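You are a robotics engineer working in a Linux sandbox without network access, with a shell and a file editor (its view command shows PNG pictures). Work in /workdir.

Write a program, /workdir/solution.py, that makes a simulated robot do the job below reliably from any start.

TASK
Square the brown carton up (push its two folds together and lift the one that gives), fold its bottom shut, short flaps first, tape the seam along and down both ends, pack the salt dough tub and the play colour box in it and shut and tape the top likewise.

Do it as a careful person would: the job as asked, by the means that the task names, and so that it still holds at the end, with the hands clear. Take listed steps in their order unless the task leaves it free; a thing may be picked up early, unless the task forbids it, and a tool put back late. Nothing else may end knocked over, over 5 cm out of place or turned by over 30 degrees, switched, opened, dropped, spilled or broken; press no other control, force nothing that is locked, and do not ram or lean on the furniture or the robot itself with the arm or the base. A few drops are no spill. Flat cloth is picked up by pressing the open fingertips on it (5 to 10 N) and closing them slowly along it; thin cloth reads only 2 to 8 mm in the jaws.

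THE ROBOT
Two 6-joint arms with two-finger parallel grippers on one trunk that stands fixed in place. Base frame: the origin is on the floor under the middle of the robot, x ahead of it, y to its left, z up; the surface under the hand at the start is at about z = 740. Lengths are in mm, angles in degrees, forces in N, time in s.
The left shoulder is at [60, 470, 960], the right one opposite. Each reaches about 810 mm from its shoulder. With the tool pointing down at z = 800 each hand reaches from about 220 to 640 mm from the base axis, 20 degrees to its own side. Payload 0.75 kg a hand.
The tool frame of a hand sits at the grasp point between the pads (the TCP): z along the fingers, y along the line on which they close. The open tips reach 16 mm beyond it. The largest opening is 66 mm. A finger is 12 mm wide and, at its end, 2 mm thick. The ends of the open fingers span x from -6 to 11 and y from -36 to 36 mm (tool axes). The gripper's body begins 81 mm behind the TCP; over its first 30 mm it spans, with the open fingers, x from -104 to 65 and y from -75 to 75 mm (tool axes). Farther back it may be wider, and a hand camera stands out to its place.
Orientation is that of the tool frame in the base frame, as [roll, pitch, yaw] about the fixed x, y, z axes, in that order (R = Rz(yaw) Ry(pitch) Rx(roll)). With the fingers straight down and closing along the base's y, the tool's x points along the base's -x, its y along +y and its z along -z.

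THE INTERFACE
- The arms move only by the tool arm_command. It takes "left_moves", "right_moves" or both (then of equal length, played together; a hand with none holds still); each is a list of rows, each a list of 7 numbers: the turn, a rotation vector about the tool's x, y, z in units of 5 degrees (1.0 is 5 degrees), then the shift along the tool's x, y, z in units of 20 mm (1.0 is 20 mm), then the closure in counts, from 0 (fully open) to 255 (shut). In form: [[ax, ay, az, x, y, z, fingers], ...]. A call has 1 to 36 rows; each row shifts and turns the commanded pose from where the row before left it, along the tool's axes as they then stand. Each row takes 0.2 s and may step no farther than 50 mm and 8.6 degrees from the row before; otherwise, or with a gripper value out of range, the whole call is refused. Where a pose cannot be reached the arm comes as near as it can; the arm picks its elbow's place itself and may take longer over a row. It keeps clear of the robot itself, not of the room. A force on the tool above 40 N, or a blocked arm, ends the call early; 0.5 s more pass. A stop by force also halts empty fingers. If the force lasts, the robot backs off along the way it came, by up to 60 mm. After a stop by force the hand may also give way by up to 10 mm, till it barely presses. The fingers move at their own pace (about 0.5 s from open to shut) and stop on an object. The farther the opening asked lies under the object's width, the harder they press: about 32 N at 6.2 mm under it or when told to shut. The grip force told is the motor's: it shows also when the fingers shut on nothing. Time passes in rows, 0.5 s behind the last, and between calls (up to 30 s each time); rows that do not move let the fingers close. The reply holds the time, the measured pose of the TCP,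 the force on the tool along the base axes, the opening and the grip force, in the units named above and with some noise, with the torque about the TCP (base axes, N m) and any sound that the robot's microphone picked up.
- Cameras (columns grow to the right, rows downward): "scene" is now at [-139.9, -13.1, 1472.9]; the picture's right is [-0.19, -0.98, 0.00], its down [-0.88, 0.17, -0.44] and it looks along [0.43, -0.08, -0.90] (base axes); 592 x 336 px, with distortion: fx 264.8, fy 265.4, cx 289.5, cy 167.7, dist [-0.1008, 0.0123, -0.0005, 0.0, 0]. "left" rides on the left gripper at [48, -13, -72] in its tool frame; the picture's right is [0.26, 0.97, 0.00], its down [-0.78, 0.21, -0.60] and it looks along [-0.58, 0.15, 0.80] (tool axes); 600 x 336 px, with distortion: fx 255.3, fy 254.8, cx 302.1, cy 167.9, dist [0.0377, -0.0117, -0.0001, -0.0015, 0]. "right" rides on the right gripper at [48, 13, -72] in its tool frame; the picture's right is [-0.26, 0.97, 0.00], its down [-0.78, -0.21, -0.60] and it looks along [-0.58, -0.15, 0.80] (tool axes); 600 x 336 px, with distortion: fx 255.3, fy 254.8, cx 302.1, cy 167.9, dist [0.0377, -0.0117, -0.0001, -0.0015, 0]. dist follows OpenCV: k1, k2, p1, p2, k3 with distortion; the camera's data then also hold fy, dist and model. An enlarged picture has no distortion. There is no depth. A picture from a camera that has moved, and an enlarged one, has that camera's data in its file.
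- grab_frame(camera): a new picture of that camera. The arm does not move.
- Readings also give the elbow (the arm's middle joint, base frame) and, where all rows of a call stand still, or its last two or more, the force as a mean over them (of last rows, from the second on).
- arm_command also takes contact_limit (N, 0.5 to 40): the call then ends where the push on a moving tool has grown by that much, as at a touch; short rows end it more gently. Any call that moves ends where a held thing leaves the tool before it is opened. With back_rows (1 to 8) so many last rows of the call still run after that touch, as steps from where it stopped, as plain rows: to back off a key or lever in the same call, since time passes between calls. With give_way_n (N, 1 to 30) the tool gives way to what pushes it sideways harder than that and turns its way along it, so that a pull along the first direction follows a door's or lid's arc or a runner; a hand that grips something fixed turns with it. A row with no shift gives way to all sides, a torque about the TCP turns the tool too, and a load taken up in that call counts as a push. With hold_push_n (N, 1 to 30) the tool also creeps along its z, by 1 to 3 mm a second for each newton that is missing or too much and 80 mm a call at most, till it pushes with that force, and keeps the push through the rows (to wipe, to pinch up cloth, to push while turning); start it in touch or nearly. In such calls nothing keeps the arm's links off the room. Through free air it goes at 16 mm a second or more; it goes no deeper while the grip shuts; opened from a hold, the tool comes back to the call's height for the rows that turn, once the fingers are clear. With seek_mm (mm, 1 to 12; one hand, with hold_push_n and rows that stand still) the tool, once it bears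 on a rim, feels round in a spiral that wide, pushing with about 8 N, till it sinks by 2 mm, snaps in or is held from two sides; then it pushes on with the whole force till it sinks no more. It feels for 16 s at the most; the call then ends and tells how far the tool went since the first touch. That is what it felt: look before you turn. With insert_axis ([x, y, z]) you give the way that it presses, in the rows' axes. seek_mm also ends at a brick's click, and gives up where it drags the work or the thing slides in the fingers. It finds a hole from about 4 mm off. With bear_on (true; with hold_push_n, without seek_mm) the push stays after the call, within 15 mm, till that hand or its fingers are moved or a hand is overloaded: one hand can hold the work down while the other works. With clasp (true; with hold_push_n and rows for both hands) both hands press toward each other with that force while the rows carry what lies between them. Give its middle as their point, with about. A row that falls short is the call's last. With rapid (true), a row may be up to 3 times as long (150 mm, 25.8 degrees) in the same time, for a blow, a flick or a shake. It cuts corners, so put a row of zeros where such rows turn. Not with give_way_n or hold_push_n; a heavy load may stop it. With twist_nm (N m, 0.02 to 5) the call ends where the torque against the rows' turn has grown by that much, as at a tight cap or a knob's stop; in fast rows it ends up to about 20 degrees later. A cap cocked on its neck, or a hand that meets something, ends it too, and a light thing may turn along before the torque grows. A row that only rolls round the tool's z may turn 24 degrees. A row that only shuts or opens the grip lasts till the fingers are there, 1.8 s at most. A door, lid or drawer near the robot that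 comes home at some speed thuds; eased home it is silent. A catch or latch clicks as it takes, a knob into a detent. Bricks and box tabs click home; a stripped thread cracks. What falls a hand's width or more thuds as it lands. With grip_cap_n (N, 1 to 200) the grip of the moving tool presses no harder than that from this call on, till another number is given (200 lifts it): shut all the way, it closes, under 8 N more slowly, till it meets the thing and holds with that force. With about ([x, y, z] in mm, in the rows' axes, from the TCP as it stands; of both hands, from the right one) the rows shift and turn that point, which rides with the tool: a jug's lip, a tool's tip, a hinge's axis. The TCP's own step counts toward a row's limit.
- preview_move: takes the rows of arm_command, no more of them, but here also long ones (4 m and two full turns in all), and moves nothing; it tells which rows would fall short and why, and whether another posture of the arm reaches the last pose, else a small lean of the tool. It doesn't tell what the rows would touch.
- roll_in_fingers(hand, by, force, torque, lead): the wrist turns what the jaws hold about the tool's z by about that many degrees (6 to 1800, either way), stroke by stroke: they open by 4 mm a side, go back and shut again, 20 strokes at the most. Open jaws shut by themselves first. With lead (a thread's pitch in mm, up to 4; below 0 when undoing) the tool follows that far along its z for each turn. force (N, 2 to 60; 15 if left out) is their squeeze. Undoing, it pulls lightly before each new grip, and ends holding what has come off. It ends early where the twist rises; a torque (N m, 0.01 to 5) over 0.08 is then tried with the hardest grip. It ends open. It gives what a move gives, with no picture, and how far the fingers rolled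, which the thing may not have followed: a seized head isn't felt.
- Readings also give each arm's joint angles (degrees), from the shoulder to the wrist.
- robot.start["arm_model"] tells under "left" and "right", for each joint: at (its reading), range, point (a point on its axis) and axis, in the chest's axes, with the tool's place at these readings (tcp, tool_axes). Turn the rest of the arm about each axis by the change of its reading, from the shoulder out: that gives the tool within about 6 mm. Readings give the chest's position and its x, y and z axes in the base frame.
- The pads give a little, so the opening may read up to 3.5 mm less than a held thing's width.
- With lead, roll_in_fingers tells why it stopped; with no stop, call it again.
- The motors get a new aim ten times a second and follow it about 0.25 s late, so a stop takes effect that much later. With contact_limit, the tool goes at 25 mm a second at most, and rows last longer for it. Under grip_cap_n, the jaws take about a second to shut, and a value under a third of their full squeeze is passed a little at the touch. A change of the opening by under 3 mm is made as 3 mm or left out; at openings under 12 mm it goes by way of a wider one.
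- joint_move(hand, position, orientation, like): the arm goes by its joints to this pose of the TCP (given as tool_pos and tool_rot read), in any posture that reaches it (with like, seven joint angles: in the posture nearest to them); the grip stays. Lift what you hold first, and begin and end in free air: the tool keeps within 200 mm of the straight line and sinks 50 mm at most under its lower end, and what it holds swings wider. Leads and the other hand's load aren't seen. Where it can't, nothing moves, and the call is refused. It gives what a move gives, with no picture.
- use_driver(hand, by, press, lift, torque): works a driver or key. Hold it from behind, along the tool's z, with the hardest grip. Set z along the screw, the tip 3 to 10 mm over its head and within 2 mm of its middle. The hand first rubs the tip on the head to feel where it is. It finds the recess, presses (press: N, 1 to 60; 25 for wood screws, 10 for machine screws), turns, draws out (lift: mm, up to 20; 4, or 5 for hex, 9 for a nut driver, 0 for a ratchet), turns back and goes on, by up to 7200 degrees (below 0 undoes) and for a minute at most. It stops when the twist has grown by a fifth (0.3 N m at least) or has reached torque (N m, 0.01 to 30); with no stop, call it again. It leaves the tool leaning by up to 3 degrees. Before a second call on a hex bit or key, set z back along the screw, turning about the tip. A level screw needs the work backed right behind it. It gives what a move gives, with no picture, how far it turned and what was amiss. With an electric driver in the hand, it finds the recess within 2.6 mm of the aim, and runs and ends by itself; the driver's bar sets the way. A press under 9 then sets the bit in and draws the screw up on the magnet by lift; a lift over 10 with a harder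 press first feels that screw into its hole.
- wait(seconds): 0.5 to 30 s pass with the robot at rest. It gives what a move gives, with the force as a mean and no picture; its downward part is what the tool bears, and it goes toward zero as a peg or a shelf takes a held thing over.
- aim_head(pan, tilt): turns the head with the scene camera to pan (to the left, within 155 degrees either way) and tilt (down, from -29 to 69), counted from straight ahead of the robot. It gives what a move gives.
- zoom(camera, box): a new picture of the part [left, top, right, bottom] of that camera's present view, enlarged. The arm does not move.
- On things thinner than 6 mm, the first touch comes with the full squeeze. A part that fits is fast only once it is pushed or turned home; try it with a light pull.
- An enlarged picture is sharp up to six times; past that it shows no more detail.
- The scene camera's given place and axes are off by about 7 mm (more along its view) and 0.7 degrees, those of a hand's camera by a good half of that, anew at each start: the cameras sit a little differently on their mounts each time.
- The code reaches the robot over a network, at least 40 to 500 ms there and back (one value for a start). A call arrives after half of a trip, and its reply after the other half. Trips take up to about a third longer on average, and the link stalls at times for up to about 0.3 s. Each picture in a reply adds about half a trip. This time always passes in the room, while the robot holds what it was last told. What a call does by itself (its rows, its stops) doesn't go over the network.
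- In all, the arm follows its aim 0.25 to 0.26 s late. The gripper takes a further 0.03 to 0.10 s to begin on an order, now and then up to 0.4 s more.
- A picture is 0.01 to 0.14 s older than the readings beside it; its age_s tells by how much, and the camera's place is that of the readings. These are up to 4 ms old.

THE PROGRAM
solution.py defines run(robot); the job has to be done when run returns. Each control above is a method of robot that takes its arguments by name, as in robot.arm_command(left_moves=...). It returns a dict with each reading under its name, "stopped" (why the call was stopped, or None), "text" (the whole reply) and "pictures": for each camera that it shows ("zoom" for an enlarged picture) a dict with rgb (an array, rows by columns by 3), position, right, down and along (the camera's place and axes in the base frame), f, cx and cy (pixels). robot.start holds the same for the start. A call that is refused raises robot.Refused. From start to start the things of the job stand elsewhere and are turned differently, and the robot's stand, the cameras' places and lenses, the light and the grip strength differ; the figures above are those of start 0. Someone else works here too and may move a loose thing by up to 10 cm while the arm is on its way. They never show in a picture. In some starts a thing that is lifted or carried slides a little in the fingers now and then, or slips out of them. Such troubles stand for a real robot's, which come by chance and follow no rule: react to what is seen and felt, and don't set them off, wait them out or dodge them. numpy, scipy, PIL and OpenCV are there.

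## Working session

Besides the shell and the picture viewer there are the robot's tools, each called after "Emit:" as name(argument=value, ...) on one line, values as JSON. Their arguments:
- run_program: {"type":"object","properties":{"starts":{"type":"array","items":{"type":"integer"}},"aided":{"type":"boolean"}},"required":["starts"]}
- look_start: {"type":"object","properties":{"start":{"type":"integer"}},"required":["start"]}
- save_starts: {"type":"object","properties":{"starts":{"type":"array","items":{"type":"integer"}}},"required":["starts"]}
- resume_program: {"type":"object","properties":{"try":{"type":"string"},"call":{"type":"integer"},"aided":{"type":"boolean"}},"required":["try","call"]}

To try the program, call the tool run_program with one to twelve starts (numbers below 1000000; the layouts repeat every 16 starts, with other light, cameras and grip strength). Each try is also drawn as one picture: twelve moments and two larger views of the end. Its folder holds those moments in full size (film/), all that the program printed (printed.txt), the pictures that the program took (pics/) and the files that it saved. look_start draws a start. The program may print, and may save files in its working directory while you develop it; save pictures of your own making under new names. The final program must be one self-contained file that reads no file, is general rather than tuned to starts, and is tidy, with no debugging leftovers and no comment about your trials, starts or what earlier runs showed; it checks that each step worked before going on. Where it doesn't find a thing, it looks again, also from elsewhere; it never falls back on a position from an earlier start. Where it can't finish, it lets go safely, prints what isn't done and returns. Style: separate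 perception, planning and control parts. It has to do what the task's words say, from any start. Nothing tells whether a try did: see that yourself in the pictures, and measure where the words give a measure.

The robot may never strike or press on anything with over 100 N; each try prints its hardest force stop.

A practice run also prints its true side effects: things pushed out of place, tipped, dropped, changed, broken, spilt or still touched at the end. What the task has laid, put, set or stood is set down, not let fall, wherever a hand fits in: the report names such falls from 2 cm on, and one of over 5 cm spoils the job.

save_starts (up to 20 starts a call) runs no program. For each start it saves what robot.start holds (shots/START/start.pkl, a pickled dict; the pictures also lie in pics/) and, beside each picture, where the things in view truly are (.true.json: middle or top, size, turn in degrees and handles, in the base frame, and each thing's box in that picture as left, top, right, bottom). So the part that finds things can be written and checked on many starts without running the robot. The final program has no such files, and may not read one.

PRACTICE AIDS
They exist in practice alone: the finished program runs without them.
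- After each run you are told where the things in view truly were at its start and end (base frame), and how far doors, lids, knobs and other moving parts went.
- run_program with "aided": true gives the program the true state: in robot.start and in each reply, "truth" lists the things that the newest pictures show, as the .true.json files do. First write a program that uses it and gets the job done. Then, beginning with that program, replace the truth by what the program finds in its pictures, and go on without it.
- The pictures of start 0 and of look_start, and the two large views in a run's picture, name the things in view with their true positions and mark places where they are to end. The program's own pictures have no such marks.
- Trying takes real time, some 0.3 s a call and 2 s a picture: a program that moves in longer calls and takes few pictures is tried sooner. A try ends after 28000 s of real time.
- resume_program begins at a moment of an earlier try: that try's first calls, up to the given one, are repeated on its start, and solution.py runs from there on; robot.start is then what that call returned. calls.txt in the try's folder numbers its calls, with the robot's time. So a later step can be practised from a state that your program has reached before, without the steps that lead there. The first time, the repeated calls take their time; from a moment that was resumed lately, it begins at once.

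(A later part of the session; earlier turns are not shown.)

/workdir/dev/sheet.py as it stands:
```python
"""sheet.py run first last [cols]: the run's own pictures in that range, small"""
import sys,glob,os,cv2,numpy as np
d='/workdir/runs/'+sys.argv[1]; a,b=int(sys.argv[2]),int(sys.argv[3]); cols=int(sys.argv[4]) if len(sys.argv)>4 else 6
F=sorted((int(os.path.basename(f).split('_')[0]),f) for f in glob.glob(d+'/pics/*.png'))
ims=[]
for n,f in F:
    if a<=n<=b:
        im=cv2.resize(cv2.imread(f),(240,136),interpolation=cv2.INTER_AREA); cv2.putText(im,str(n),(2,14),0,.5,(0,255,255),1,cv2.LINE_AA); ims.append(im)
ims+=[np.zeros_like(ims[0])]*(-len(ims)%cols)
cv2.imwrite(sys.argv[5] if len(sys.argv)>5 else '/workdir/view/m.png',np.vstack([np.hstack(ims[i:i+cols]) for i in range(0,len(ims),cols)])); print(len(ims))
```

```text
truly, at the start (base frame, mm): brown carton middle [512.0, -109.0, 742.0], turned -101.0 degrees; salt dough tub middle [492.0, 74.0, 771.0], turned 126.0 degrees; brown carton inside top [471.0, -101.0, 813.0], turned -101.0 degrees; play colour box middle [373.0, 150.0, 765.0], turned -126.0 degrees; brown carton back bottom flap middle [404.0, -230.0, 751.0], turned to 0.0 degrees (shut 90.0, open 0.0); brown carton back wall middle [486.0, -246.0, 751.0], turned to 178.0 degrees (shut 90.0, open 0.0); brown carton front bottom flap middle [430.0, -93.0, 742.0], turned to 0.0 degrees (shut 90.0, open 0.0); brown carton left bottom flap middle [439.0, -64.0, 748.0], turned to 0.0 degrees (shut 90.0, open 0.0); brown carton left wall middle [518.0, -79.0, 748.0], turned to 2.0 degrees (shut 90.0, open 0.0); brown carton back top flap middle [568.0, -262.0, 751.0], turned to 0.0 degrees (shut 90.0, open 0.0); noodle die middle [378.0, 350.0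, 747.0], turned 90.0 degrees; red tape gun middle [473.0, -427.0, 769.0], turned 20.0 degrees; brown carton front top flap middle [595.0, -124.0, 742.0], turned to 0.0 degrees (shut 90.0, open 0.0); brown carton left top flap middle [596.0, -94.0, 748.0], turned to 0.0 degrees (shut 90.0, open 0.0); pin cap middle [473.0, 350.0, 749.0], turned 90.0 degrees; press piston middle [578.0, 345.0, 777.0], turned 90.0 degrees
truly, at the end (base frame, mm): brown carton middle [413.0, -62.0, 790.0], turned -45.0 degrees; noodle die middle [378.0, 350.0, 747.0], turned 90.0 degrees; star die middle [388.0, 440.0, 747.0], turned 90.0 degrees; red tape gun middle [477.0, -425.0, 769.0], turned 19.0 degrees; pin cap middle [473.0, 350.0, 749.0], turned 90.0 degrees; brown carton right top flap middle [410.0, -162.0, 834.0], turned to 90.0 degrees (shut 90.0, open 0.0); lever knob middle [483.0, 440.0, 757.0], turned 90.0 degrees; brown carton back top flap middle [341.0, -142.0, 838.0], turned to 90.2 degrees (shut 90.0, open 0.0); brown carton back wall middle [315.0, -167.0, 790.0], turned to 92.3 degrees (shut 90.0, open 0.0); brown carton right wall middle [436.0, -186.0, 790.0], turned to 87.7 degrees (shut 90.0, open 0.0); press piston middle [578.0, 345.0, 777.0], turned 90.0 degrees; press barrel middle [588.0, 435.0, 775.0], turned 90.0 degrees; brown carton front top flap middle [388.0, -87.0, 838.0], turned to 90.3 degrees (shut 90.0, open 0.0); brown carton left top flap middle [318.0, -67.0, 834.0], turned to 90.0 degrees (shut 90.0, open 0.0); press stand middle [536.0, 565.0, 837.0], turned -90.0 degrees; brown carton left wall middle [292.0, -42.0, 790.0], turned to 87.7 degrees (shut 90.0, open 0.0)
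truly, parts that move: brown carton back bottom flap turns from 90 (shut) to 0 (open) degrees: 0 at the start, -10.6 to 90.4 on the way, 90 at the end; brown carton back wall turns from 90 (shut) to 0 (open) degrees: 178 at the start, 45 to 178 on the way, 92.3 at the end; brown carton front bottom flap turns from 90 (shut) to 0 (open) degrees: 0 at the start, -1.6 to 90.4 on the way, 90 at the end; brown carton left bottom flap turns from 90 (shut) to 0 (open) degrees: 0 at the start, -0.7 to 96.5 on the way, 89.7 at the end; brown carton left wall turns from 90 (shut) to 0 (open) degrees: 2 at the start, 2 to 135 on the way, 87.7 at the end; brown carton back top flap turns from 90 (shut) to 0 (open) degrees: 0 at the start, -0.6 to 90.3 on the way, 90.2 at the end; brown carton front top flap turns from 90 (shut) to 0 (open) degrees: 0 at the start, -1.9 to 90.3 on the way, 90.3 at the end; brown carton left top flap turns from 90 (shut) to 0 (open) degrees: 0 at the start, -0.9 to 90.1 on the way, 90 at the end
The carton is packed, and taped at the bottom and the top.

start 1040: the program ran to its end; ended at 1057 s after 653 calls; force stops 0; side effects: none; picture: runs/177_start1040/film.png
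truly, at the start (base frame, mm): brown carton middle [472.0, -96.0, 742.0], turned -92.0 degrees; salt dough tub middle [300.0, 73.0, 771.0], turned 142.0 degrees; brown carton inside top [430.0, -94.0, 813.0], turned -92.0 degrees; play colour box middle [466.0, 128.0, 765.0], turned -179.0 degrees; brown carton back bottom flap middle [384.0, -233.0, 751.0], turned to 0.0 degrees (shut 90.0, open 0.0); brown carton back wall middle [468.0, -235.0, 751.0], turned to 178.0 degrees (shut 90.0, open 0.0); brown carton front bottom flap middle [388.0, -93.0, 742.0], turned to 0.0 degrees (shut 90.0, open 0.0); brown carton left bottom flap middle [393.0, -63.0, 748.0], turned to 0.0 degrees (shut 90.0, open 0.0); brown carton left wall middle [473.0, -66.0, 748.0], turned to 2.0 degrees (shut 90.0, open 0.0); brown carton back top flap middle [551.0, -238.0, 751.0], turned to 0.0 degrees (shut 90.0, open 0.0); red tape gun middle [436.0, -430.0, 769.0], turned 5.0 degrees; noodle die middle [328.0, 350.0, 747.0], turned 90.0 degrees; brown carton front top flap middle [555.0, -98.0, 742.0], turned to 0.0 degrees (shut 90.0, open 0.0); brown carton left top flap middle [552.0, -68.0, 748.0], turned to 0.0 degrees (shut 90.0, open 0.0); pin cap middle [423.0, 350.0, 749.0], turned 90.0 degrees; press piston middle [528.0, 345.0, 777.0], turned 90.0 degrees
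truly, at the end (base frame, mm): brown carton middle [404.0, -64.0, 790.0], turned -46.0 degrees; noodle die middle [328.0, 350.0, 747.0], turned 90.0 degrees; red tape gun middle [436.0, -424.0, 769.0], turned 13.0 degrees; pin cap middle [423.0, 350.0, 749.0], turned 90.0 degrees; star die middle [338.0, 440.0, 747.0], turned 90.0 degrees; lever knob middle [433.0, 440.0, 757.0], turned 90.0 degrees; brown carton right top flap middle [400.0, -165.0, 834.0], turned to 90.0 degrees (shut 90.0, open 0.0); brown carton back top flap middle [331.0, -144.0, 838.0], turned to 90.2 degrees (shut 90.0, open 0.0); press piston middle [528.0, 345.0, 777.0], turned 90.0 degrees; brown carton right wall middle [426.0, -189.0, 790.0], turned to 87.5 degrees (shut 90.0, open 0.0); brown carton back wall middle [305.0, -169.0, 790.0], turned to 92.5 degrees (shut 90.0, open 0.0); press barrel middle [538.0, 435.0, 775.0], turned 90.0 degrees; brown carton front top flap middle [378.0, -89.0, 838.0], turned to 90.3 degrees (shut 90.0, open 0.0); press stand middle [485.0, 565.0, 837.0], turned -90.0 degrees; brown carton left top flap middle [309.0, -68.0, 834.0], turned to 90.0 degrees (shut 90.0, open 0.0); brown carton left wall middle [283.0, -44.0, 790.0], turned to 87.5 degrees (shut 90.0, open 0.0)
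truly, parts that move: brown carton back bottom flap turns from 90 (shut) to 0 (open) degrees: 0 at the start, -10 to 90.4 on the way, 90 at the end; brown carton back wall turns from 90 (shut) to 0 (open) degrees: 178 at the start, 45 to 178 on the way, 92.5 at the end; brown carton front bottom flap turns from 90 (shut) to 0 (open) degrees: 0 at the start, -2.6 to 90.4 on the way, 90 at the end; brown carton left bottom flap turns from 90 (shut) to 0 (open) degrees: 0 at the start, -1.5 to 105.1 on the way, 89.7 at the end; brown carton left wall turns from 90 (shut) to 0 (open) degrees: 2 at the start, 2 to 135 on the way, 87.5 at the end; brown carton back top flap turns from 90 (shut) to 0 (open) degrees: 0 at the start, -0.9 to 90.3 on the way, 90.2 at the end; brown carton front top flap turns from 90 (shut) to 0 (open) degrees: 0 at the start, -2.1 to 90.3 on the way, 90.3 at the end; brown carton left top flap turns from 90 (shut) to 0 (open) degrees: 0 at the start, -0.5 to 94.6 on the way, 90 at the end
The carton is packed, and taped at the bottom and the top.

start 1041: the program ran to its end; ended at 989 s after 598 calls; force stops 0; side effects: none; picture: runs/177_start1041/film.png
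truly, at the start (base frame, mm): brown carton middle [351.0, -128.0, 742.0], turned -100.0 degrees; salt dough tub middle [336.0, 49.0, 771.0], turned 167.0 degrees; brown carton inside top [309.0, -121.0, 813.0], turned -100.0 degrees; play colour box middle [486.0, 142.0, 765.0], turned 160.0 degrees; brown carton back top flap middle [409.0, -281.0, 751.0], turned to 0.0 degrees (shut 90.0, open 0.0); brown carton back wall middle [326.0, -266.0, 751.0], turned to 178.0 degrees (shut 90.0, open 0.0); carton leaflet middle [599.0, -149.0, 873.0], turned -92.0 degrees; brown carton front top flap middle [433.0, -143.0, 742.0], turned to 0.0 degrees (shut 90.0, open 0.0); brown carton left top flap middle [435.0, -113.0, 748.0], turned to 0.0 degrees (shut 90.0, open 0.0); brown carton left wall middle [356.0, -99.0, 748.0], turned to 2.0 degrees (shut 90.0, open 0.0); brown carton back bottom flap middle [244.0, -251.0, 751.0], turned to 0.0 degrees (shut 90.0, open 0.0); pin cap middle [373.0, 300.0, 749.0], turned 90.0 degrees; noodle die middle [278.0, 300.0, 747.0], turned 90.0 degrees; brown carton left bottom flap middle [277.0, -85.0, 748.0], turned to 0.0 degrees (shut 90.0, open 0.0); brown carton front bottom flap middle [268.0, -114.0, 742.0], turned to 0.0 degrees (shut 90.0, open 0.0); red tape gun middle [416.0, -473.0, 769.0], turned 14.0 degrees
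truly, at the end (base frame, mm): brown carton middle [376.0, -61.0, 790.0], turned -47.0 degrees; lever knob middle [383.0, 390.0, 757.0], turned 90.0 degrees; pin cap middle [373.0, 300.0, 749.0], turned 90.0 degrees; red tape gun middle [416.0, -470.0, 769.0], turned 12.0 degrees; star die middle [288.0, 390.0, 747.0], turned 90.0 degrees; noodle die middle [278.0, 300.0, 747.0], turned 90.0 degrees; press piston middle [478.0, 295.0, 777.0], turned 90.0 degrees; press barrel middle [488.0, 385.0, 775.0], turned 90.0 degrees; brown carton right top flap middle [369.0, -161.0, 834.0], turned to 90.1 degrees (shut 90.0, open 0.0); brown carton right wall middle [395.0, -186.0, 790.0], turned to 87.7 degrees (shut 90.0, open 0.0); press stand middle [436.0, 515.0, 837.0], turned -90.0 degrees; brown carton back top flap middle [301.0, -138.0, 838.0], turned to 90.1 degrees (shut 90.0, open 0.0); brown carton back wall middle [275.0, -163.0, 790.0], turned to 92.3 degrees (shut 90.0, open 0.0); brown carton front top flap middle [350.0, -85.0, 838.0], turned to 90.3 degrees (shut 90.0, open 0.0); pivot pin middle [393.0, 645.0, 780.0], turned 90.0 degrees; brown carton left top flap middle [281.0, -62.0, 834.0], turned to 90.0 degrees (shut 90.0, open 0.0)
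truly, parts that move: brown carton back top flap turns from 90 (shut) to 0 (open) degrees: 0 at the start, -1.8 to 90.4 on the way, 90.1 at the end; brown carton back wall turns from 90 (shut) to 0 (open) degrees: 178 at the start, 45 to 178 on the way, 92.3 at the end; brown carton front top flap turns from 90 (shut) to 0 (open) degrees: 0 at the start, -2.4 to 90.3 on the way, 90.3 at the end; brown carton left top flap turns from 90 (shut) to 0 (open) degrees: 0 at the start, -1.1 to 94.4 on the way, 90 at the end; brown carton left wall turns from 90 (shut) to 0 (open) degrees: 2 at the start, 2 to 135 on the way, 87.7 at the end; brown carton back bottom flap turns from 90 (shut) to 0 (open) degrees: 0 at the start, -10.7 to 90.4 on the way, 90 at the end; brown carton left bottom flap turns from 90 (shut) to 0 (open) degrees: 0 at the start, -0.8 to 95 on the way, 89.7 at the end; brown carton front bottom flap turns from 90 (shut) to 0 (open) degrees: 0 at the start, -1.6 to 90.4 on the way, 90 at the end
The carton is packed, and taped at the bottom and the top.

start 1042: the program ran to its end; ended at 1124 s after 632 calls; force stops 0; side effects: none; picture: runs/177_start1042/film.png
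truly, at the start (base frame, mm): brown carton middle [456.0, -76.0, 742.0], turned -106.0 degrees; salt dough tub middle [374.0, 152.0, 771.0], turned -129.0 degrees; brown carton inside top [416.0, -64.0, 813.0], turned -106.0 degrees; play colour box middle [578.0, 174.0, 765.0], turned 20.0 degrees; brown carton back bottom flap middle [336.0, -187.0, 751.0], turned to 0.0 degrees (shut 90.0, open 0.0); brown carton back wall middle [417.0, -210.0, 751.0], turned to 178.0 degrees (shut 90.0, open 0.0); noodle die middle [378.0, 400.0, 747.0], turned 90.0 degrees; brown carton front bottom flap middle [376.0, -53.0, 742.0], turned to 0.0 degrees (shut 90.0, open 0.0); pin cap middle [473.0, 400.0, 749.0], turned 90.0 degrees; brown carton left bottom flap middle [388.0, -25.0, 748.0], turned to 0.0 degrees (shut 90.0, open 0.0); press piston middle [578.0, 395.0, 777.0], turned 90.0 degrees; brown carton left wall middle [465.0, -47.0, 748.0], turned to 2.0 degrees (shut 90.0, open 0.0); brown carton back top flap middle [497.0, -234.0, 751.0], turned to 0.0 degrees (shut 90.0, open 0.0); star die middle [388.0, 490.0, 747.0], turned 90.0 degrees; lever knob middle [483.0, 490.0, 757.0], turned 90.0 degrees; brown carton front top flap middle [537.0, -99.0, 742.0], turned to 0.0 degrees (shut 90.0, open 0.0)
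truly, at the end (base frame, mm): brown carton middle [420.0, -70.0, 790.0], turned -48.0 degrees; noodle die middle [378.0, 400.0, 747.0], turned 90.0 degrees; pin cap middle [473.0, 400.0, 749.0], turned 90.0 degrees; star die middle [388.0, 490.0, 747.0], turned 90.0 degrees; brown carton right top flap middle [412.0, -170.0, 834.0], turned to 90.6 degrees (shut 90.0, open 0.0); brown carton back top flap middle [343.0, -146.0, 838.0], turned to 90.2 degrees (shut 90.0, open 0.0); brown carton back wall middle [317.0, -170.0, 790.0], turned to 91.9 degrees (shut 90.0, open 0.0); brown carton right wall middle [437.0, -195.0, 790.0], turned to 88.1 degrees (shut 90.0, open 0.0); lever knob middle [483.0, 490.0, 757.0], turned 90.0 degrees; red tape gun middle [533.0, -357.0, 769.0], turned 6.0 degrees; press piston middle [578.0, 395.0, 777.0], turned 90.0 degrees; brown carton front top flap middle [394.0, -94.0, 838.0], turned to 90.3 degrees (shut 90.0, open 0.0); press barrel middle [588.0, 485.0, 775.0], turned 90.0 degrees; brown carton left top flap middle [325.0, -70.0, 834.0], turned to 90.0 degrees (shut 90.0, open 0.0); brown carton left wall middle [300.0, -45.0, 790.0], turned to 88.1 degrees (shut 90.0, open 0.0); press stand middle [536.0, 615.0, 837.0], turned -90.0 degrees
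truly, parts that move: brown carton back bottom flap turns from 90 (shut) to 0 (open) degrees: 0 at the start, -9.5 to 90.4 on the way, 90 at the end; brown carton back wall turns from 90 (shut) to 0 (open) degrees: 178 at the start, 45 to 178 on the way, 91.9 at the end; brown carton front bottom flap turns from 90 (shut) to 0 (open) degrees: 0 at the start, -1.5 to 90.5 on the way, 90 at the end; brown carton left bottom flap turns from 90 (shut) to 0 (open) degrees: 0 at the start, -0.3 to 95.7 on the way, 89.7 at the end; brown carton left wall turns from 90 (shut) to 0 (open) degrees: 2 at the start, 2 to 135 on the way, 88.1 at the end; brown carton back top flap turns from 90 (shut) to 0 (open) degrees: 0 at the start, -3 to 90.4 on the way, 90.2 at the end; brown carton front top flap turns from 90 (shut) to 0 (open) degrees: 0 at the start, -2.7 to 90.4 on the way, 90.3 at the end; brown carton left top flap turns from 90 (shut) to 0 (open) degrees: 0 at the start, -1.3 to 94.8 on the way, 90 at the end
The carton is packed, and taped at the bottom and the top.

start 1043: the program ran to its end; ended at 948 s after 601 calls; force stops 0; side effects: none; picture: runs/177_start1043/film.png
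truly, at the start (base frame, mm): brown carton middle [466.0, -113.0, 742.0], turned -77.0 degrees; salt dough tub middle [433.0, 96.0, 771.0], turned 100.0 degrees; brown carton inside top [425.0, -122.0, 813.0], turned -77.0 degrees; play colour box middle [479.0, 200.0, 765.0], turned 19.0 degrees; brown carton front bottom flap middle [384.0, -132.0, 742.0], turned to 0.0 degrees (shut 90.0, open 0.0); brown carton left bottom flap middle [381.0, -102.0, 748.0], turned to 0.0 degrees (shut 90.0, open 0.0); brown carton back bottom flap middle [416.0, -268.0, 751.0], turned to 0.0 degrees (shut 90.0, open 0.0); brown carton left wall middle [459.0, -83.0, 748.0], turned to 2.0 degrees (shut 90.0, open 0.0); brown carton back wall middle [498.0, -249.0, 751.0], turned to 178.0 degrees (shut 90.0, open 0.0); noodle die middle [328.0, 350.0, 747.0], turned 90.0 degrees; brown carton left top flap middle [537.0, -65.0, 748.0], turned to 0.0 degrees (shut 90.0, open 0.0); brown carton front top flap middle [547.0, -94.0, 742.0], turned to 0.0 degrees (shut 90.0, open 0.0); brown carton back top flap middle [579.0, -230.0, 751.0], turned to 0.0 degrees (shut 90.0, open 0.0); pin cap middle [423.0, 350.0, 749.0], turned 90.0 degrees; red tape gun middle [458.0, -443.0, 769.0], turned -3.0 degrees; press piston middle [528.0, 345.0, 777.0], turned 90.0 degrees
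truly, at the end (base frame, mm): brown carton middle [395.0, -66.0, 790.0], turned -49.0 degrees; noodle die middle [328.0, 350.0, 747.0], turned 90.0 degrees; pin cap middle [423.0, 350.0, 749.0], turned 90.0 degrees; star die middle [338.0, 440.0, 747.0], turned 90.0 degrees; lever knob middle [433.0, 440.0, 757.0], turned 90.0 degrees; red tape gun middle [463.0, -442.0, 769.0], turned -8.0 degrees; brown carton right top flap middle [384.0, -166.0, 834.0], turned to 90.8 degrees (shut 90.0, open 0.0); press piston middle [528.0, 345.0, 777.0], turned 90.0 degrees; brown carton back top flap middle [316.0, -140.0, 838.0], turned to 90.1 degrees (shut 90.0, open 0.0); brown carton right wall middle [408.0, -192.0, 790.0], turned to 87.7 degrees (shut 90.0, open 0.0); brown carton back wall middle [289.0, -164.0, 790.0], turned to 92.3 degrees (shut 90.0, open 0.0); press barrel middle [538.0, 435.0, 775.0], turned 90.0 degrees; brown carton front top flap middle [368.0, -89.0, 838.0], turned to 90.3 degrees (shut 90.0, open 0.0); press stand middle [486.0, 565.0, 837.0], turned -90.0 degrees; brown carton left top flap middle [300.0, -64.0, 834.0], turned to 90.0 degrees (shut 90.0, open 0.0); pivot pin middle [443.0, 695.0, 780.0], turned 90.0 degrees
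truly, parts that move: brown carton front bottom flap turns from 90 (shut) to 0 (open) degrees: 0 at the start, -0.6 to 90.4 on the way, 90 at the end; brown carton left bottom flap turns from 90 (shut) to 0 (open) degrees: 0 at the start, -0.6 to 94.9 on the way, 89.7 at the end; brown carton back bottom flap turns from 90 (shut) to 0 (open) degrees: 0 at the start, -11.4 to 90.4 on the way, 90 at the end; brown carton left wall turns from 90 (shut) to 0 (open) degrees: 2 at the start, 2 to 135 on the way, 87.7 at the end; brown carton back wall turns from 90 (shut) to 0 (open) degrees: 178 at the start, 45 to 178 on the way, 92.3 at the end; brown carton left top flap turns from 90 (shut) to 0 (open) degrees: 0 at the start, -0.6 to 95.6 on the way, 90 at the end; brown carton front top flap turns from 90 (shut) to 0 (open) degrees: 0 at the start, -1.4 to 90.4 on the way, 90.3 at the end; brown carton back top flap turns from 90 (shut) to 0 (open) degrees: 0 at the start, -1.8 to 90.4 on the way, 90.1 at the end
The carton is packed, and taped at the bottom and the top.

start 1044: the program ran to its end; ended at 1131 s after 692 calls; force stops 0; side effects: none; picture: runs/177_start1044/film.png
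truly, at the start (base frame, mm): brown carton middle [405.0, 51.0, 742.0], turned -97.0 degrees; salt dough tub middle [414.0, 315.0, 771.0], turned 116.0 degrees; brown carton inside top [363.0, 56.0, 813.0], turned -97.0 degrees; play colour box middle [372.0, 217.0, 765.0], turned -7.0 degrees; brown carton back bottom flap middle [304.0, -77.0, 751.0], turned to 0.0 degrees (shut 90.0, open 0.0); brown carton back wall middle [387.0, -88.0, 751.0], turned to 178.0 degrees (shut 90.0, open 0.0); press piston middle [478.0, 445.0, 777.0], turned 90.0 degrees; brown carton front bottom flap middle [322.0, 61.0, 742.0], turned to 0.0 degrees (shut 90.0, open 0.0); pin cap middle [373.0, 450.0, 749.0], turned 90.0 degrees; brown carton left bottom flap middle [330.0, 91.0, 748.0], turned to 0.0 degrees (shut 90.0, open 0.0); noodle die middle [278.0, 450.0, 747.0], turned 90.0 degrees; brown carton left wall middle [409.0, 81.0, 748.0], turned to 2.0 degrees (shut 90.0, open 0.0); brown carton back top flap middle [471.0, -99.0, 751.0], turned to 0.0 degrees (shut 90.0, open 0.0); lever knob middle [383.0, 540.0, 757.0], turned 90.0 degrees; press barrel middle [488.0, 535.0, 775.0], turned 90.0 degrees; brown carton front top flap middle [488.0, 40.0, 742.0], turned to 0.0 degrees (shut 90.0, open 0.0)
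truly, at the end (base frame, mm): brown carton middle [403.0, -73.0, 790.0], turned -50.0 degrees; pin cap middle [373.0, 450.0, 749.0], turned 90.0 degrees; noodle die middle [278.0, 450.0, 747.0], turned 90.0 degrees; red tape gun middle [469.0, -373.0, 769.0], turned -1.0 degrees; press piston middle [478.0, 445.0, 777.0], turned 90.0 degrees; brown carton right top flap middle [391.0, -173.0, 834.0], turned to 90.0 degrees (shut 90.0, open 0.0); brown carton back top flap middle [324.0, -147.0, 838.0], turned to 90.2 degrees (shut 90.0, open 0.0); brown carton right wall middle [415.0, -199.0, 790.0], turned to 87.7 degrees (shut 90.0, open 0.0); lever knob middle [383.0, 540.0, 757.0], turned 90.0 degrees; brown carton back wall middle [296.0, -170.0, 790.0], turned to 92.3 degrees (shut 90.0, open 0.0); star die middle [288.0, 540.0, 747.0], turned 90.0 degrees; press barrel middle [488.0, 535.0, 775.0], turned 90.0 degrees; brown carton front top flap middle [375.0, -96.0, 838.0], turned to 90.3 degrees (shut 90.0, open 0.0); brown carton left top flap middle [308.0, -70.0, 834.0], turned to 90.0 degrees (shut 90.0, open 0.0); press stand middle [436.0, 665.0, 837.0], turned -90.0 degrees; dough press leaflet middle [697.0, 475.0, 873.0], turned -90.0 degrees
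truly, parts that move: brown carton back bottom flap turns from 90 (shut) to 0 (open) degrees: 0 at the start, -11.8 to 90.4 on the way, 90 at the end; brown carton back wall turns from 90 (shut) to 0 (open) degrees: 178 at the start, 45 to 178 on the way, 92.3 at the end; brown carton front bottom flap turns from 90 (shut) to 0 (open) degrees: 0 at the start, 0 to 90.4 on the way, 90 at the end; brown carton left bottom flap turns from 90 (shut) to 0 (open) degrees: 0 at the start, -0.6 to 94.9 on the way, 89.7 at the end; brown carton left wall turns from 90 (shut) to 0 (open) degrees: 2 at the start, 2 to 135 on the way, 87.7 at the end; brown carton back top flap turns from 90 (shut) to 0 (open) degrees: 0 at the start, -2.1 to 90.4 on the way, 90.2 at the end; brown carton front top flap turns from 90 (shut) to 0 (open) degrees: 0 at the start, -2.4 to 90.3 on the way, 90.3 at the end; brown carton left top flap turns from 90 (shut) to 0 (open) degrees: 0 at the start, -0.8 to 91.3 on the way, 90 at the end
The carton is packed, and taped at the bottom and the top.

start 1045: the program ran to its end; ended at 1073 s after 682 calls; force stops 0; side effects: none; picture: runs/177_start1045/film.png
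truly, at the start (base frame, mm): salt dough tub middle [336.0, -3.0, 771.0], turned 124.0 degrees; brown carton inside top [464.0, -178.0, 813.0], turned -85.0 degrees; play colour box middle [523.0, 153.0, 765.0], turned -84.0 degrees; brown carton back bottom flap middle [435.0, -322.0, 751.0], turned to 0.0 degrees (shut 90.0, open 0.0); brown carton front bottom flap middle [422.0, -182.0, 742.0], turned to 0.0 degrees (shut 90.0, open 0.0); brown carton left bottom flap middle [423.0, -152.0, 748.0], turned to 0.0 degrees (shut 90.0, open 0.0); brown carton back wall middle [519.0, -314.0, 751.0], turned to 178.0 degrees (shut 90.0, open 0.0); brown carton left wall middle [503.0, -144.0, 748.0], turned to 2.0 degrees (shut 90.0, open 0.0); brown carton back top flap middle [602.0, -306.0, 751.0], turned to 0.0 degrees (shut 90.0, open 0.0); brown carton left top flap middle [582.0, -137.0, 748.0], turned to 0.0 degrees (shut 90.0, open 0.0); brown carton front top flap middle [589.0, -166.0, 742.0], turned to 0.0 degrees (shut 90.0, open 0.0); noodle die middle [328.0, 300.0, 747.0], turned 90.0 degrees; pin cap middle [423.0, 300.0, 749.0], turned 90.0 degrees; press piston middle [528.0, 295.0, 777.0], turned 90.0 degrees; red tape gun middle [487.0, -513.0, 769.0], turned -3.0 degrees; star die middle [338.0, 390.0, 747.0], turned 90.0 degrees
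truly, at the end (base frame, mm): brown carton middle [398.0, -68.0, 790.0], turned -46.0 degrees; noodle die middle [328.0, 300.0, 747.0], turned 90.0 degrees; star die middle [338.0, 390.0, 747.0], turned 90.0 degrees; lever knob middle [433.0, 390.0, 757.0], turned 90.0 degrees; pin cap middle [423.0, 300.0, 749.0], turned 90.0 degrees; brown carton right top flap middle [392.0, -167.0, 834.0], turned to 90.6 degrees (shut 90.0, open 0.0); brown carton back top flap middle [322.0, -145.0, 838.0], turned to 90.2 degrees (shut 90.0, open 0.0); press piston middle [528.0, 295.0, 777.0], turned 90.0 degrees; press barrel middle [538.0, 385.0, 775.0], turned 90.0 degrees; brown carton right wall middle [418.0, -192.0, 790.0], turned to 88.4 degrees (shut 90.0, open 0.0); red tape gun middle [493.0, -512.0, 769.0], turned 4.0 degrees; brown carton back wall middle [297.0, -170.0, 790.0], turned to 91.6 degrees (shut 90.0, open 0.0); press stand middle [486.0, 515.0, 837.0], turned -90.0 degrees; brown carton front top flap middle [372.0, -92.0, 838.0], turned to 90.3 degrees (shut 90.0, open 0.0); brown carton left top flap middle [302.0, -70.0, 834.0], turned to 90.0 degrees (shut 90.0, open 0.0); pivot pin middle [443.0, 645.0, 780.0], turned 90.0 degrees
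truly, parts that move: brown carton back bottom flap turns from 90 (shut) to 0 (open) degrees: 0 at the start, -10.5 to 90.4 on the way, 90 at the end; brown carton front bottom flap turns from 90 (shut) to 0 (open) degrees: 0 at the start, -1.1 to 90.4 on the way, 90 at the end; brown carton left bottom flap turns from 90 (shut) to 0 (open) degrees: 0 at the start, -1 to 99.4 on the way, 89.7 at the end; brown carton back wall turns from 90 (shut) to 0 (open) degrees: 178 at the start, 45 to 178 on the way, 91.6 at the end; brown carton left wall turns from 90 (shut) to 0 (open) degrees: 2 at the start, 2 to 135 on the way, 88.4 at the end; brown carton back top flap turns from 90 (shut) to 0 (open) degrees: 0 at the start, -1.6 to 90.4 on the way, 90.2 at the end; brown carton left top flap turns from 90 (shut) to 0 (open) degrees: 0 at the start, -0.4 to 92.7 on the way, 90 at the end; brown carton front top flap turns from 90 (shut) to 0 (open) degrees: 0 at the start, -0.1 to 90.4 on the way, 90.3 at the end
The carton is packed, and taped at the bottom and the top.

start 1046: the program ran to its end; ended at 939 s after 575 calls; force stops 0; side effects: none; picture: runs/177_start1046/film.png
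truly, at the start (base frame, mm): salt dough tub middle [613.0, 196.0, 771.0], turned 31.0 degrees; brown carton inside top [323.0, 9.0, 813.0], turned -81.0 degrees; play colour box middle [430.0, 217.0, 765.0], turned 10.0 degrees; pin cap middle [473.0, 350.0, 749.0], turned 90.0 degrees; press piston middle [578.0, 345.0, 777.0], turned 90.0 degrees; lever knob middle [483.0, 440.0, 757.0], turned 90.0 degrees; press barrel middle [588.0, 435.0, 775.0], turned 90.0 degrees; noodle die middle [378.0, 350.0, 747.0], turned 90.0 degrees; star die middle [388.0, 440.0, 747.0], turned 90.0 degrees; press stand middle [536.0, 565.0, 837.0], turned -90.0 degrees; brown carton back bottom flap middle [303.0, -135.0, 751.0], turned to 0.0 degrees (shut 90.0, open 0.0); brown carton front bottom flap middle [281.0, 3.0, 742.0], turned to 0.0 degrees (shut 90.0, open 0.0); brown carton left bottom flap middle [281.0, 33.0, 748.0], turned to 0.0 degrees (shut 90.0, open 0.0); brown carton back wall middle [385.0, -122.0, 751.0], turned to 178.0 degrees (shut 90.0, open 0.0); brown carton left wall middle [360.0, 46.0, 748.0], turned to 2.0 degrees (shut 90.0, open 0.0); brown carton back top flap middle [468.0, -110.0, 751.0], turned to 0.0 degrees (shut 90.0, open 0.0)
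truly, at the end (base frame, mm): brown carton middle [414.0, -66.0, 790.0], turned -46.0 degrees; noodle die middle [378.0, 350.0, 747.0], turned 90.0 degrees; star die middle [388.0, 440.0, 747.0], turned 90.0 degrees; pin cap middle [473.0, 350.0, 749.0], turned 90.0 degrees; brown carton right top flap middle [410.0, -167.0, 834.0], turned to 90.1 degrees (shut 90.0, open 0.0); lever knob middle [483.0, 440.0, 757.0], turned 90.0 degrees; brown carton back top flap middle [341.0, -146.0, 838.0], turned to 90.2 degrees (shut 90.0, open 0.0); brown carton back wall middle [315.0, -171.0, 790.0], turned to 92.5 degrees (shut 90.0, open 0.0); brown carton right wall middle [436.0, -191.0, 790.0], turned to 87.5 degrees (shut 90.0, open 0.0); press piston middle [578.0, 345.0, 777.0], turned 90.0 degrees; red tape gun middle [539.0, -454.0, 769.0], turned -6.0 degrees; press barrel middle [588.0, 435.0, 775.0], turned 90.0 degrees; brown carton front top flap middle [388.0, -91.0, 838.0], turned to 90.3 degrees (shut 90.0, open 0.0); brown carton left top flap middle [319.0, -70.0, 834.0], turned to 90.0 degrees (shut 90.0, open 0.0); press stand middle [536.0, 565.0, 837.0], turned -90.0 degrees; brown carton left wall middle [293.0, -46.0, 790.0], turned to 87.5 degrees (shut 90.0, open 0.0)
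truly, parts that move: brown carton back bottom flap turns from 90 (shut) to 0 (open) degrees: 0 at the start, -9.7 to 90.4 on the way, 90 at the end; brown carton front bottom flap turns from 90 (shut) to 0 (open) degrees: 0 at the start, -1.7 to 90.4 on the way, 90 at the end; brown carton left bottom flap turns from 90 (shut) to 0 (open) degrees: 0 at the start, -0.9 to 98.2 on the way, 89.7 at the end; brown carton back wall turns from 90 (shut) to 0 (open) degrees: 178 at the start, 45 to 178 on the way, 92.5 at the end; brown carton left wall turns from 90 (shut) to 0 (open) degrees: 2 at the start, 2 to 135 on the way, 87.5 at the end; brown carton back top flap turns from 90 (shut) to 0 (open) degrees: 0 at the start, -2 to 90.4 on the way, 90.2 at the end; brown carton left top flap turns from 90 (shut) to 0 (open) degrees: 0 at the start, -0.8 to 91.7 on the way, 90 at the end; brown carton front top flap turns from 90 (shut) to 0 (open) degrees: 0 at the start, -3.3 to 90.3 on the way, 90.3 at the end
The carton is packed, and taped at the bottom and the top.

start 1047: the program ran to its end; ended at 1134 s after 627 calls; force stops 0; side effects: none; picture: runs/177_start1047/film.png
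truly, at the start (base frame, mm): salt dough tub middle [358.0, 200.0, 771.0], turned 104.0 degrees; brown carton inside top [447.0, -22.0, 813.0], turned -114.0 degrees; play colour box middle [471.0, 240.0, 765.0], turned -55.0 degrees; brown carton left bottom flap middle [425.0, 21.0, 748.0], turned to 0.0 degrees (shut 90.0, open 0.0); brown carton back bottom flap middle [352.0, -132.0, 751.0], turned to 0.0 degrees (shut 90.0, open 0.0); noodle die middle [378.0, 450.0, 747.0], turned 90.0 degrees; brown carton front bottom flap middle [409.0, -5.0, 742.0], turned to 0.0 degrees (shut 90.0, open 0.0); brown carton back wall middle [428.0, -167.0, 751.0], turned to 178.0 degrees (shut 90.0, open 0.0); pin cap middle [473.0, 450.0, 749.0], turned 90.0 degrees; brown carton left wall middle [498.0, -12.0, 748.0], turned to 2.0 degrees (shut 90.0, open 0.0); press piston middle [578.0, 445.0, 777.0], turned 90.0 degrees; brown carton back top flap middle [505.0, -201.0, 751.0], turned to 0.0 degrees (shut 90.0, open 0.0); star die middle [388.0, 540.0, 747.0], turned 90.0 degrees; lever knob middle [483.0, 540.0, 757.0], turned 90.0 degrees; brown carton left top flap middle [571.0, -44.0, 748.0], turned to 0.0 degrees (shut 90.0, open 0.0); brown carton front top flap middle [562.0, -73.0, 742.0], turned to 0.0 degrees (shut 90.0, open 0.0)
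truly, at the end (base frame, mm): brown carton middle [421.0, -60.0, 790.0], turned -44.0 degrees; noodle die middle [378.0, 450.0, 747.0], turned 90.0 degrees; brown carton right top flap middle [418.0, -157.0, 834.0], turned to 90.9 degrees (shut 90.0, open 0.0); brown carton back top flap middle [345.0, -137.0, 838.0], turned to 90.2 degrees (shut 90.0, open 0.0); pin cap middle [473.0, 450.0, 749.0], turned 90.0 degrees; brown carton back wall middle [320.0, -163.0, 790.0], turned to 89.7 degrees (shut 90.0, open 0.0); brown carton right wall middle [444.0, -182.0, 790.0], turned to 90.3 degrees (shut 90.0, open 0.0); red tape gun middle [531.0, -357.0, 769.0], turned 21.0 degrees; star die middle [388.0, 540.0, 747.0], turned 90.0 degrees; lever knob middle [483.0, 540.0, 757.0], turned 90.0 degrees; brown carton front top flap middle [396.0, -86.0, 838.0], turned to 90.3 degrees (shut 90.0, open 0.0); press piston middle [578.0, 445.0, 777.0], turned 90.0 degrees; brown carton left top flap middle [322.0, -66.0, 834.0], turned to 90.0 degrees (shut 90.0, open 0.0); press barrel middle [588.0, 535.0, 775.0], turned 90.0 degrees; brown carton left wall middle [297.0, -41.0, 790.0], turned to 90.3 degrees (shut 90.0, open 0.0)
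truly, parts that move: brown carton left bottom flap turns from 90 (shut) to 0 (open) degrees: 0 at the start, -1 to 98.3 on the way, 89.7 at the end; brown carton back bottom flap turns from 90 (shut) to 0 (open) degrees: 0 at the start, -5.2 to 90.4 on the way, 90 at the end; brown carton front bottom flap turns from 90 (shut) to 0 (open) degrees: 0 at the start, -3.3 to 90.4 on the way, 90 at the end; brown carton back wall turns from 90 (shut) to 0 (open) degrees: 178 at the start, 45 to 178 on the way, 89.7 at the end; brown carton left wall turns from 90 (shut) to 0 (open) degrees: 2 at the start, 2 to 135 on the way, 90.3 at the end; brown carton back top flap turns from 90 (shut) to 0 (open) degrees: 0 at the start, -0.6 to 90.4 on the way, 90.2 at the end; brown carton left top flap turns from 90 (shut) to 0 (open) degrees: 0 at the start, -1.7 to 94.3 on the way, 90 at the end; brown carton front top flap turns from 90 (shut) to 0 (open) degrees: 0 at the start, -1 to 90.4 on the way, 90.3 at the end
The carton is packed, and taped at the bottom and the top.
```

```bash
cd /workdir && python3 dev/verify.py 177_start1036 177_start1037 177_start1038 177_start1039 177_start1040 177_start1041 && cp view/m.png view/v177a.png; python3 dev/verify.py 177_start1042 177_start1043 177_start1044 177_start1045 177_start1046 177_start1047 && cp view/m.png view/v177b.png; for d in runs/177_start*; do echo -n "$(basename $d): "; ls $d/pics/*.png | sed 's/.*\///; s/.png//' | sort -n | awk -F_ '$1>52 && $2!="zoom" && $2!="scene" {printf "%s%s ", $1, substr($2,1,1)}'; echo; done
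```

```text
177_start1036 [320, 639] single left pictures [402, 425, 451]
177_start1037 [374, 668] single left pictures [449, 472]
177_start1038 [379, 688] single left pictures [455, 491]
177_start1039 [357, 649] single left pictures [432, 459]
177_start1040 [369, 704] single left pictures [449, 475]
177_start1041 [355, 646] single left pictures [430, 453]
177_start1042 [359, 684] single left pictures [437, 465]
177_start1043 [348, 650] single left pictures [428, 455]
177_start1044 [455, 746] single left pictures [531, 556]
177_start1045 [431, 734] single left pictures [506, 530]
177_start1046 [323, 624] single left pictures [395, 432]
177_start1047 [356, 679] single left pictures [462, 464, 489]
177_start1036: 072l 236r 320l 321r 402l 425l 451l 562r 639l 640r 
177_start1037: 069l 093l 295r 374l 375r 449l 472l 589r 668l 669r 
177_start1038: 069l 092l 298r 379l 380r 455l 491l 610r 688l 689r 
177_start1039: 068l 092l 278r 357l 358r 432l 459l 573r 649l 650r 
177_start1040: 069l 091l 287r 369l 370r 449l 475l 587r 626r 704l 705r 
177_start1041: 069l 092l 274r 355l 356r 430l 453l 567r 646l 647r 
177_start1042: 070l 093l 277r 359l 360r 437l 465l 587r 610r 684l 685r 
177_start1043: 068l 087l 270r 348l 349r 428l 455l 567r 650l 651r 
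177_start1044: 070l 277r 364r 455l 456r 531l 556l 670r 746l 747r 
177_start1045: 068l 091l 277r 343r 431l 432r 506l 530l 645r 734l 735r 
177_start1046: 242r 323l 324r 395l 432l 546r 624l 625r 
177_start1047: 070l 090l 276r 356l 357r 462l 464l 489l 603r 679l 680r 
```

View /workdir/view/v177a.png

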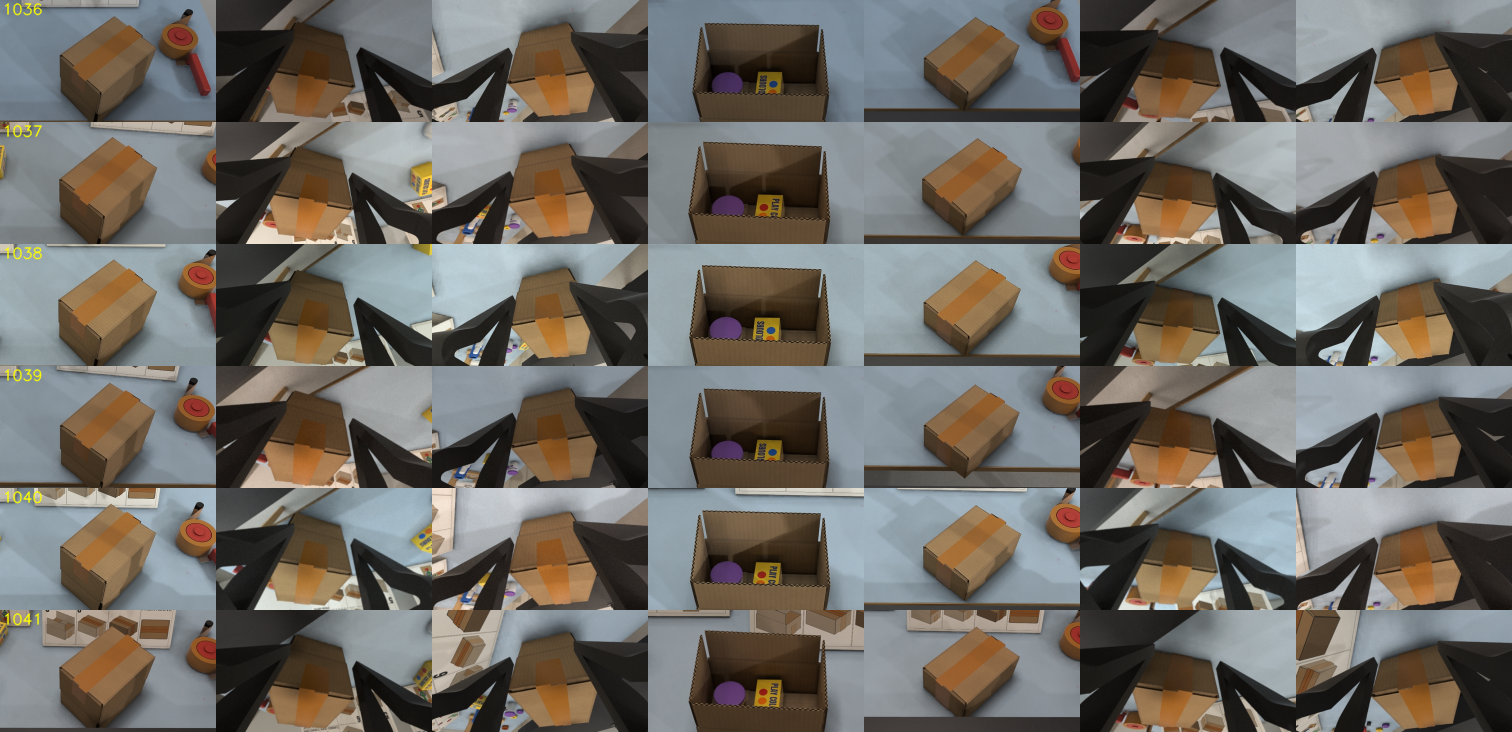

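View /workdir/view/v177b.png

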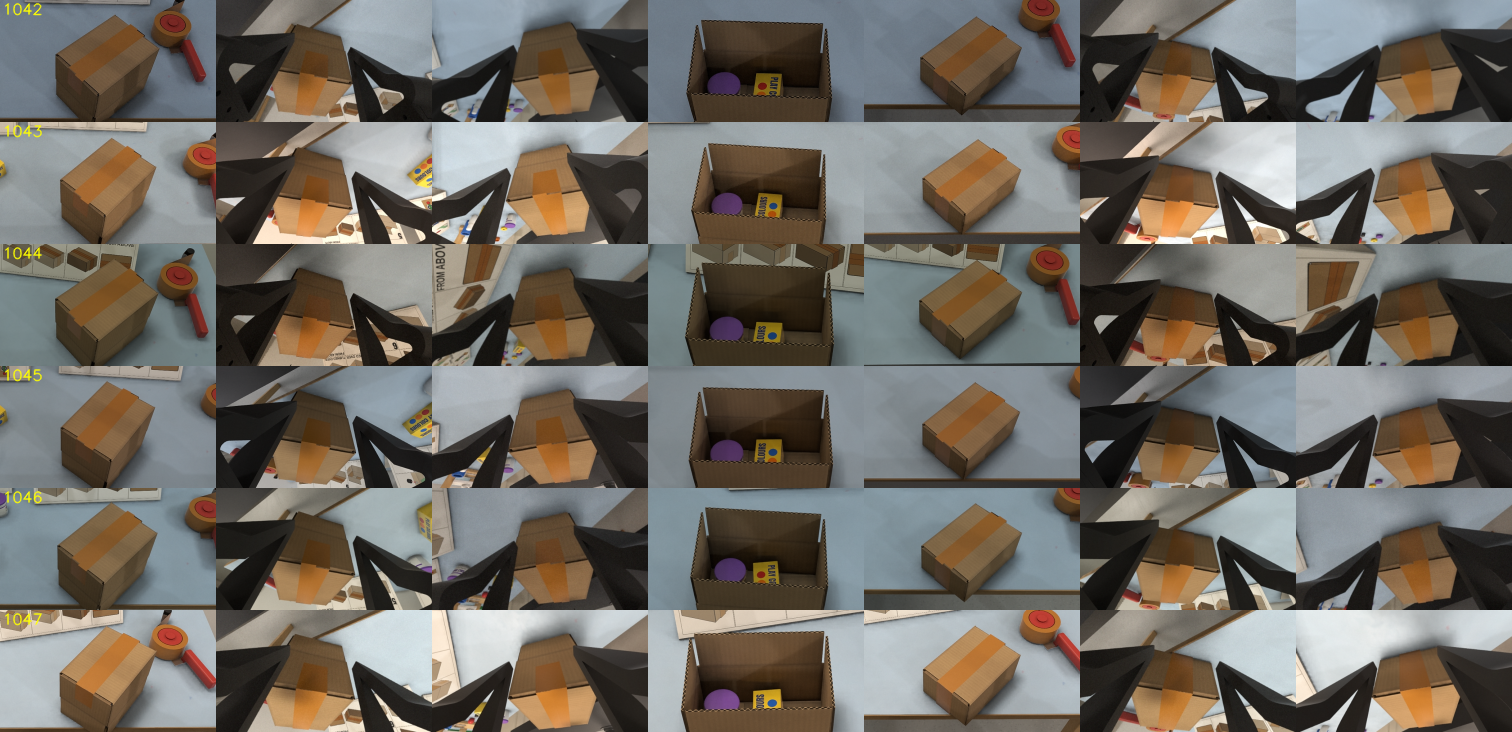

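```bash
cd /workdir && python3 dev/sheet.py 177_start1040 583 645 7 view/s1.png; python3 dev/sheet.py 177_start1042 583 630 7 view/s2.png; python3 dev/sheet.py 177_start1044 273 385 7 view/s3.png; python3 dev/sheet.py 177_start1045 273 365 7 view/s4.png; python3 dev/sheet.py 177_start1036 398 455 7 view/s5.png; python3 dev/sheet.py 177_start1047 357 470 7 view/s6.png; python3 - <<'E'
import cv2,numpy as np
def cat(ids,o):
    ims=[]
    for i in ids:
        ims+= [cv2.imread(f'/workdir/view/s{i}.png')]
        ims+= [np.full((5,ims[-1].shape[1],3),255,np.uint8)]
    cv2.imwrite(o,np.vstack(ims))
cat((1,2),'/workdir/view/sa.png'); cat((3,4),'/workdir/view/sb.png'); cat((5,6),'/workdir/view/sc.png')
E
```

```text
14
14
14
14
21
14
```

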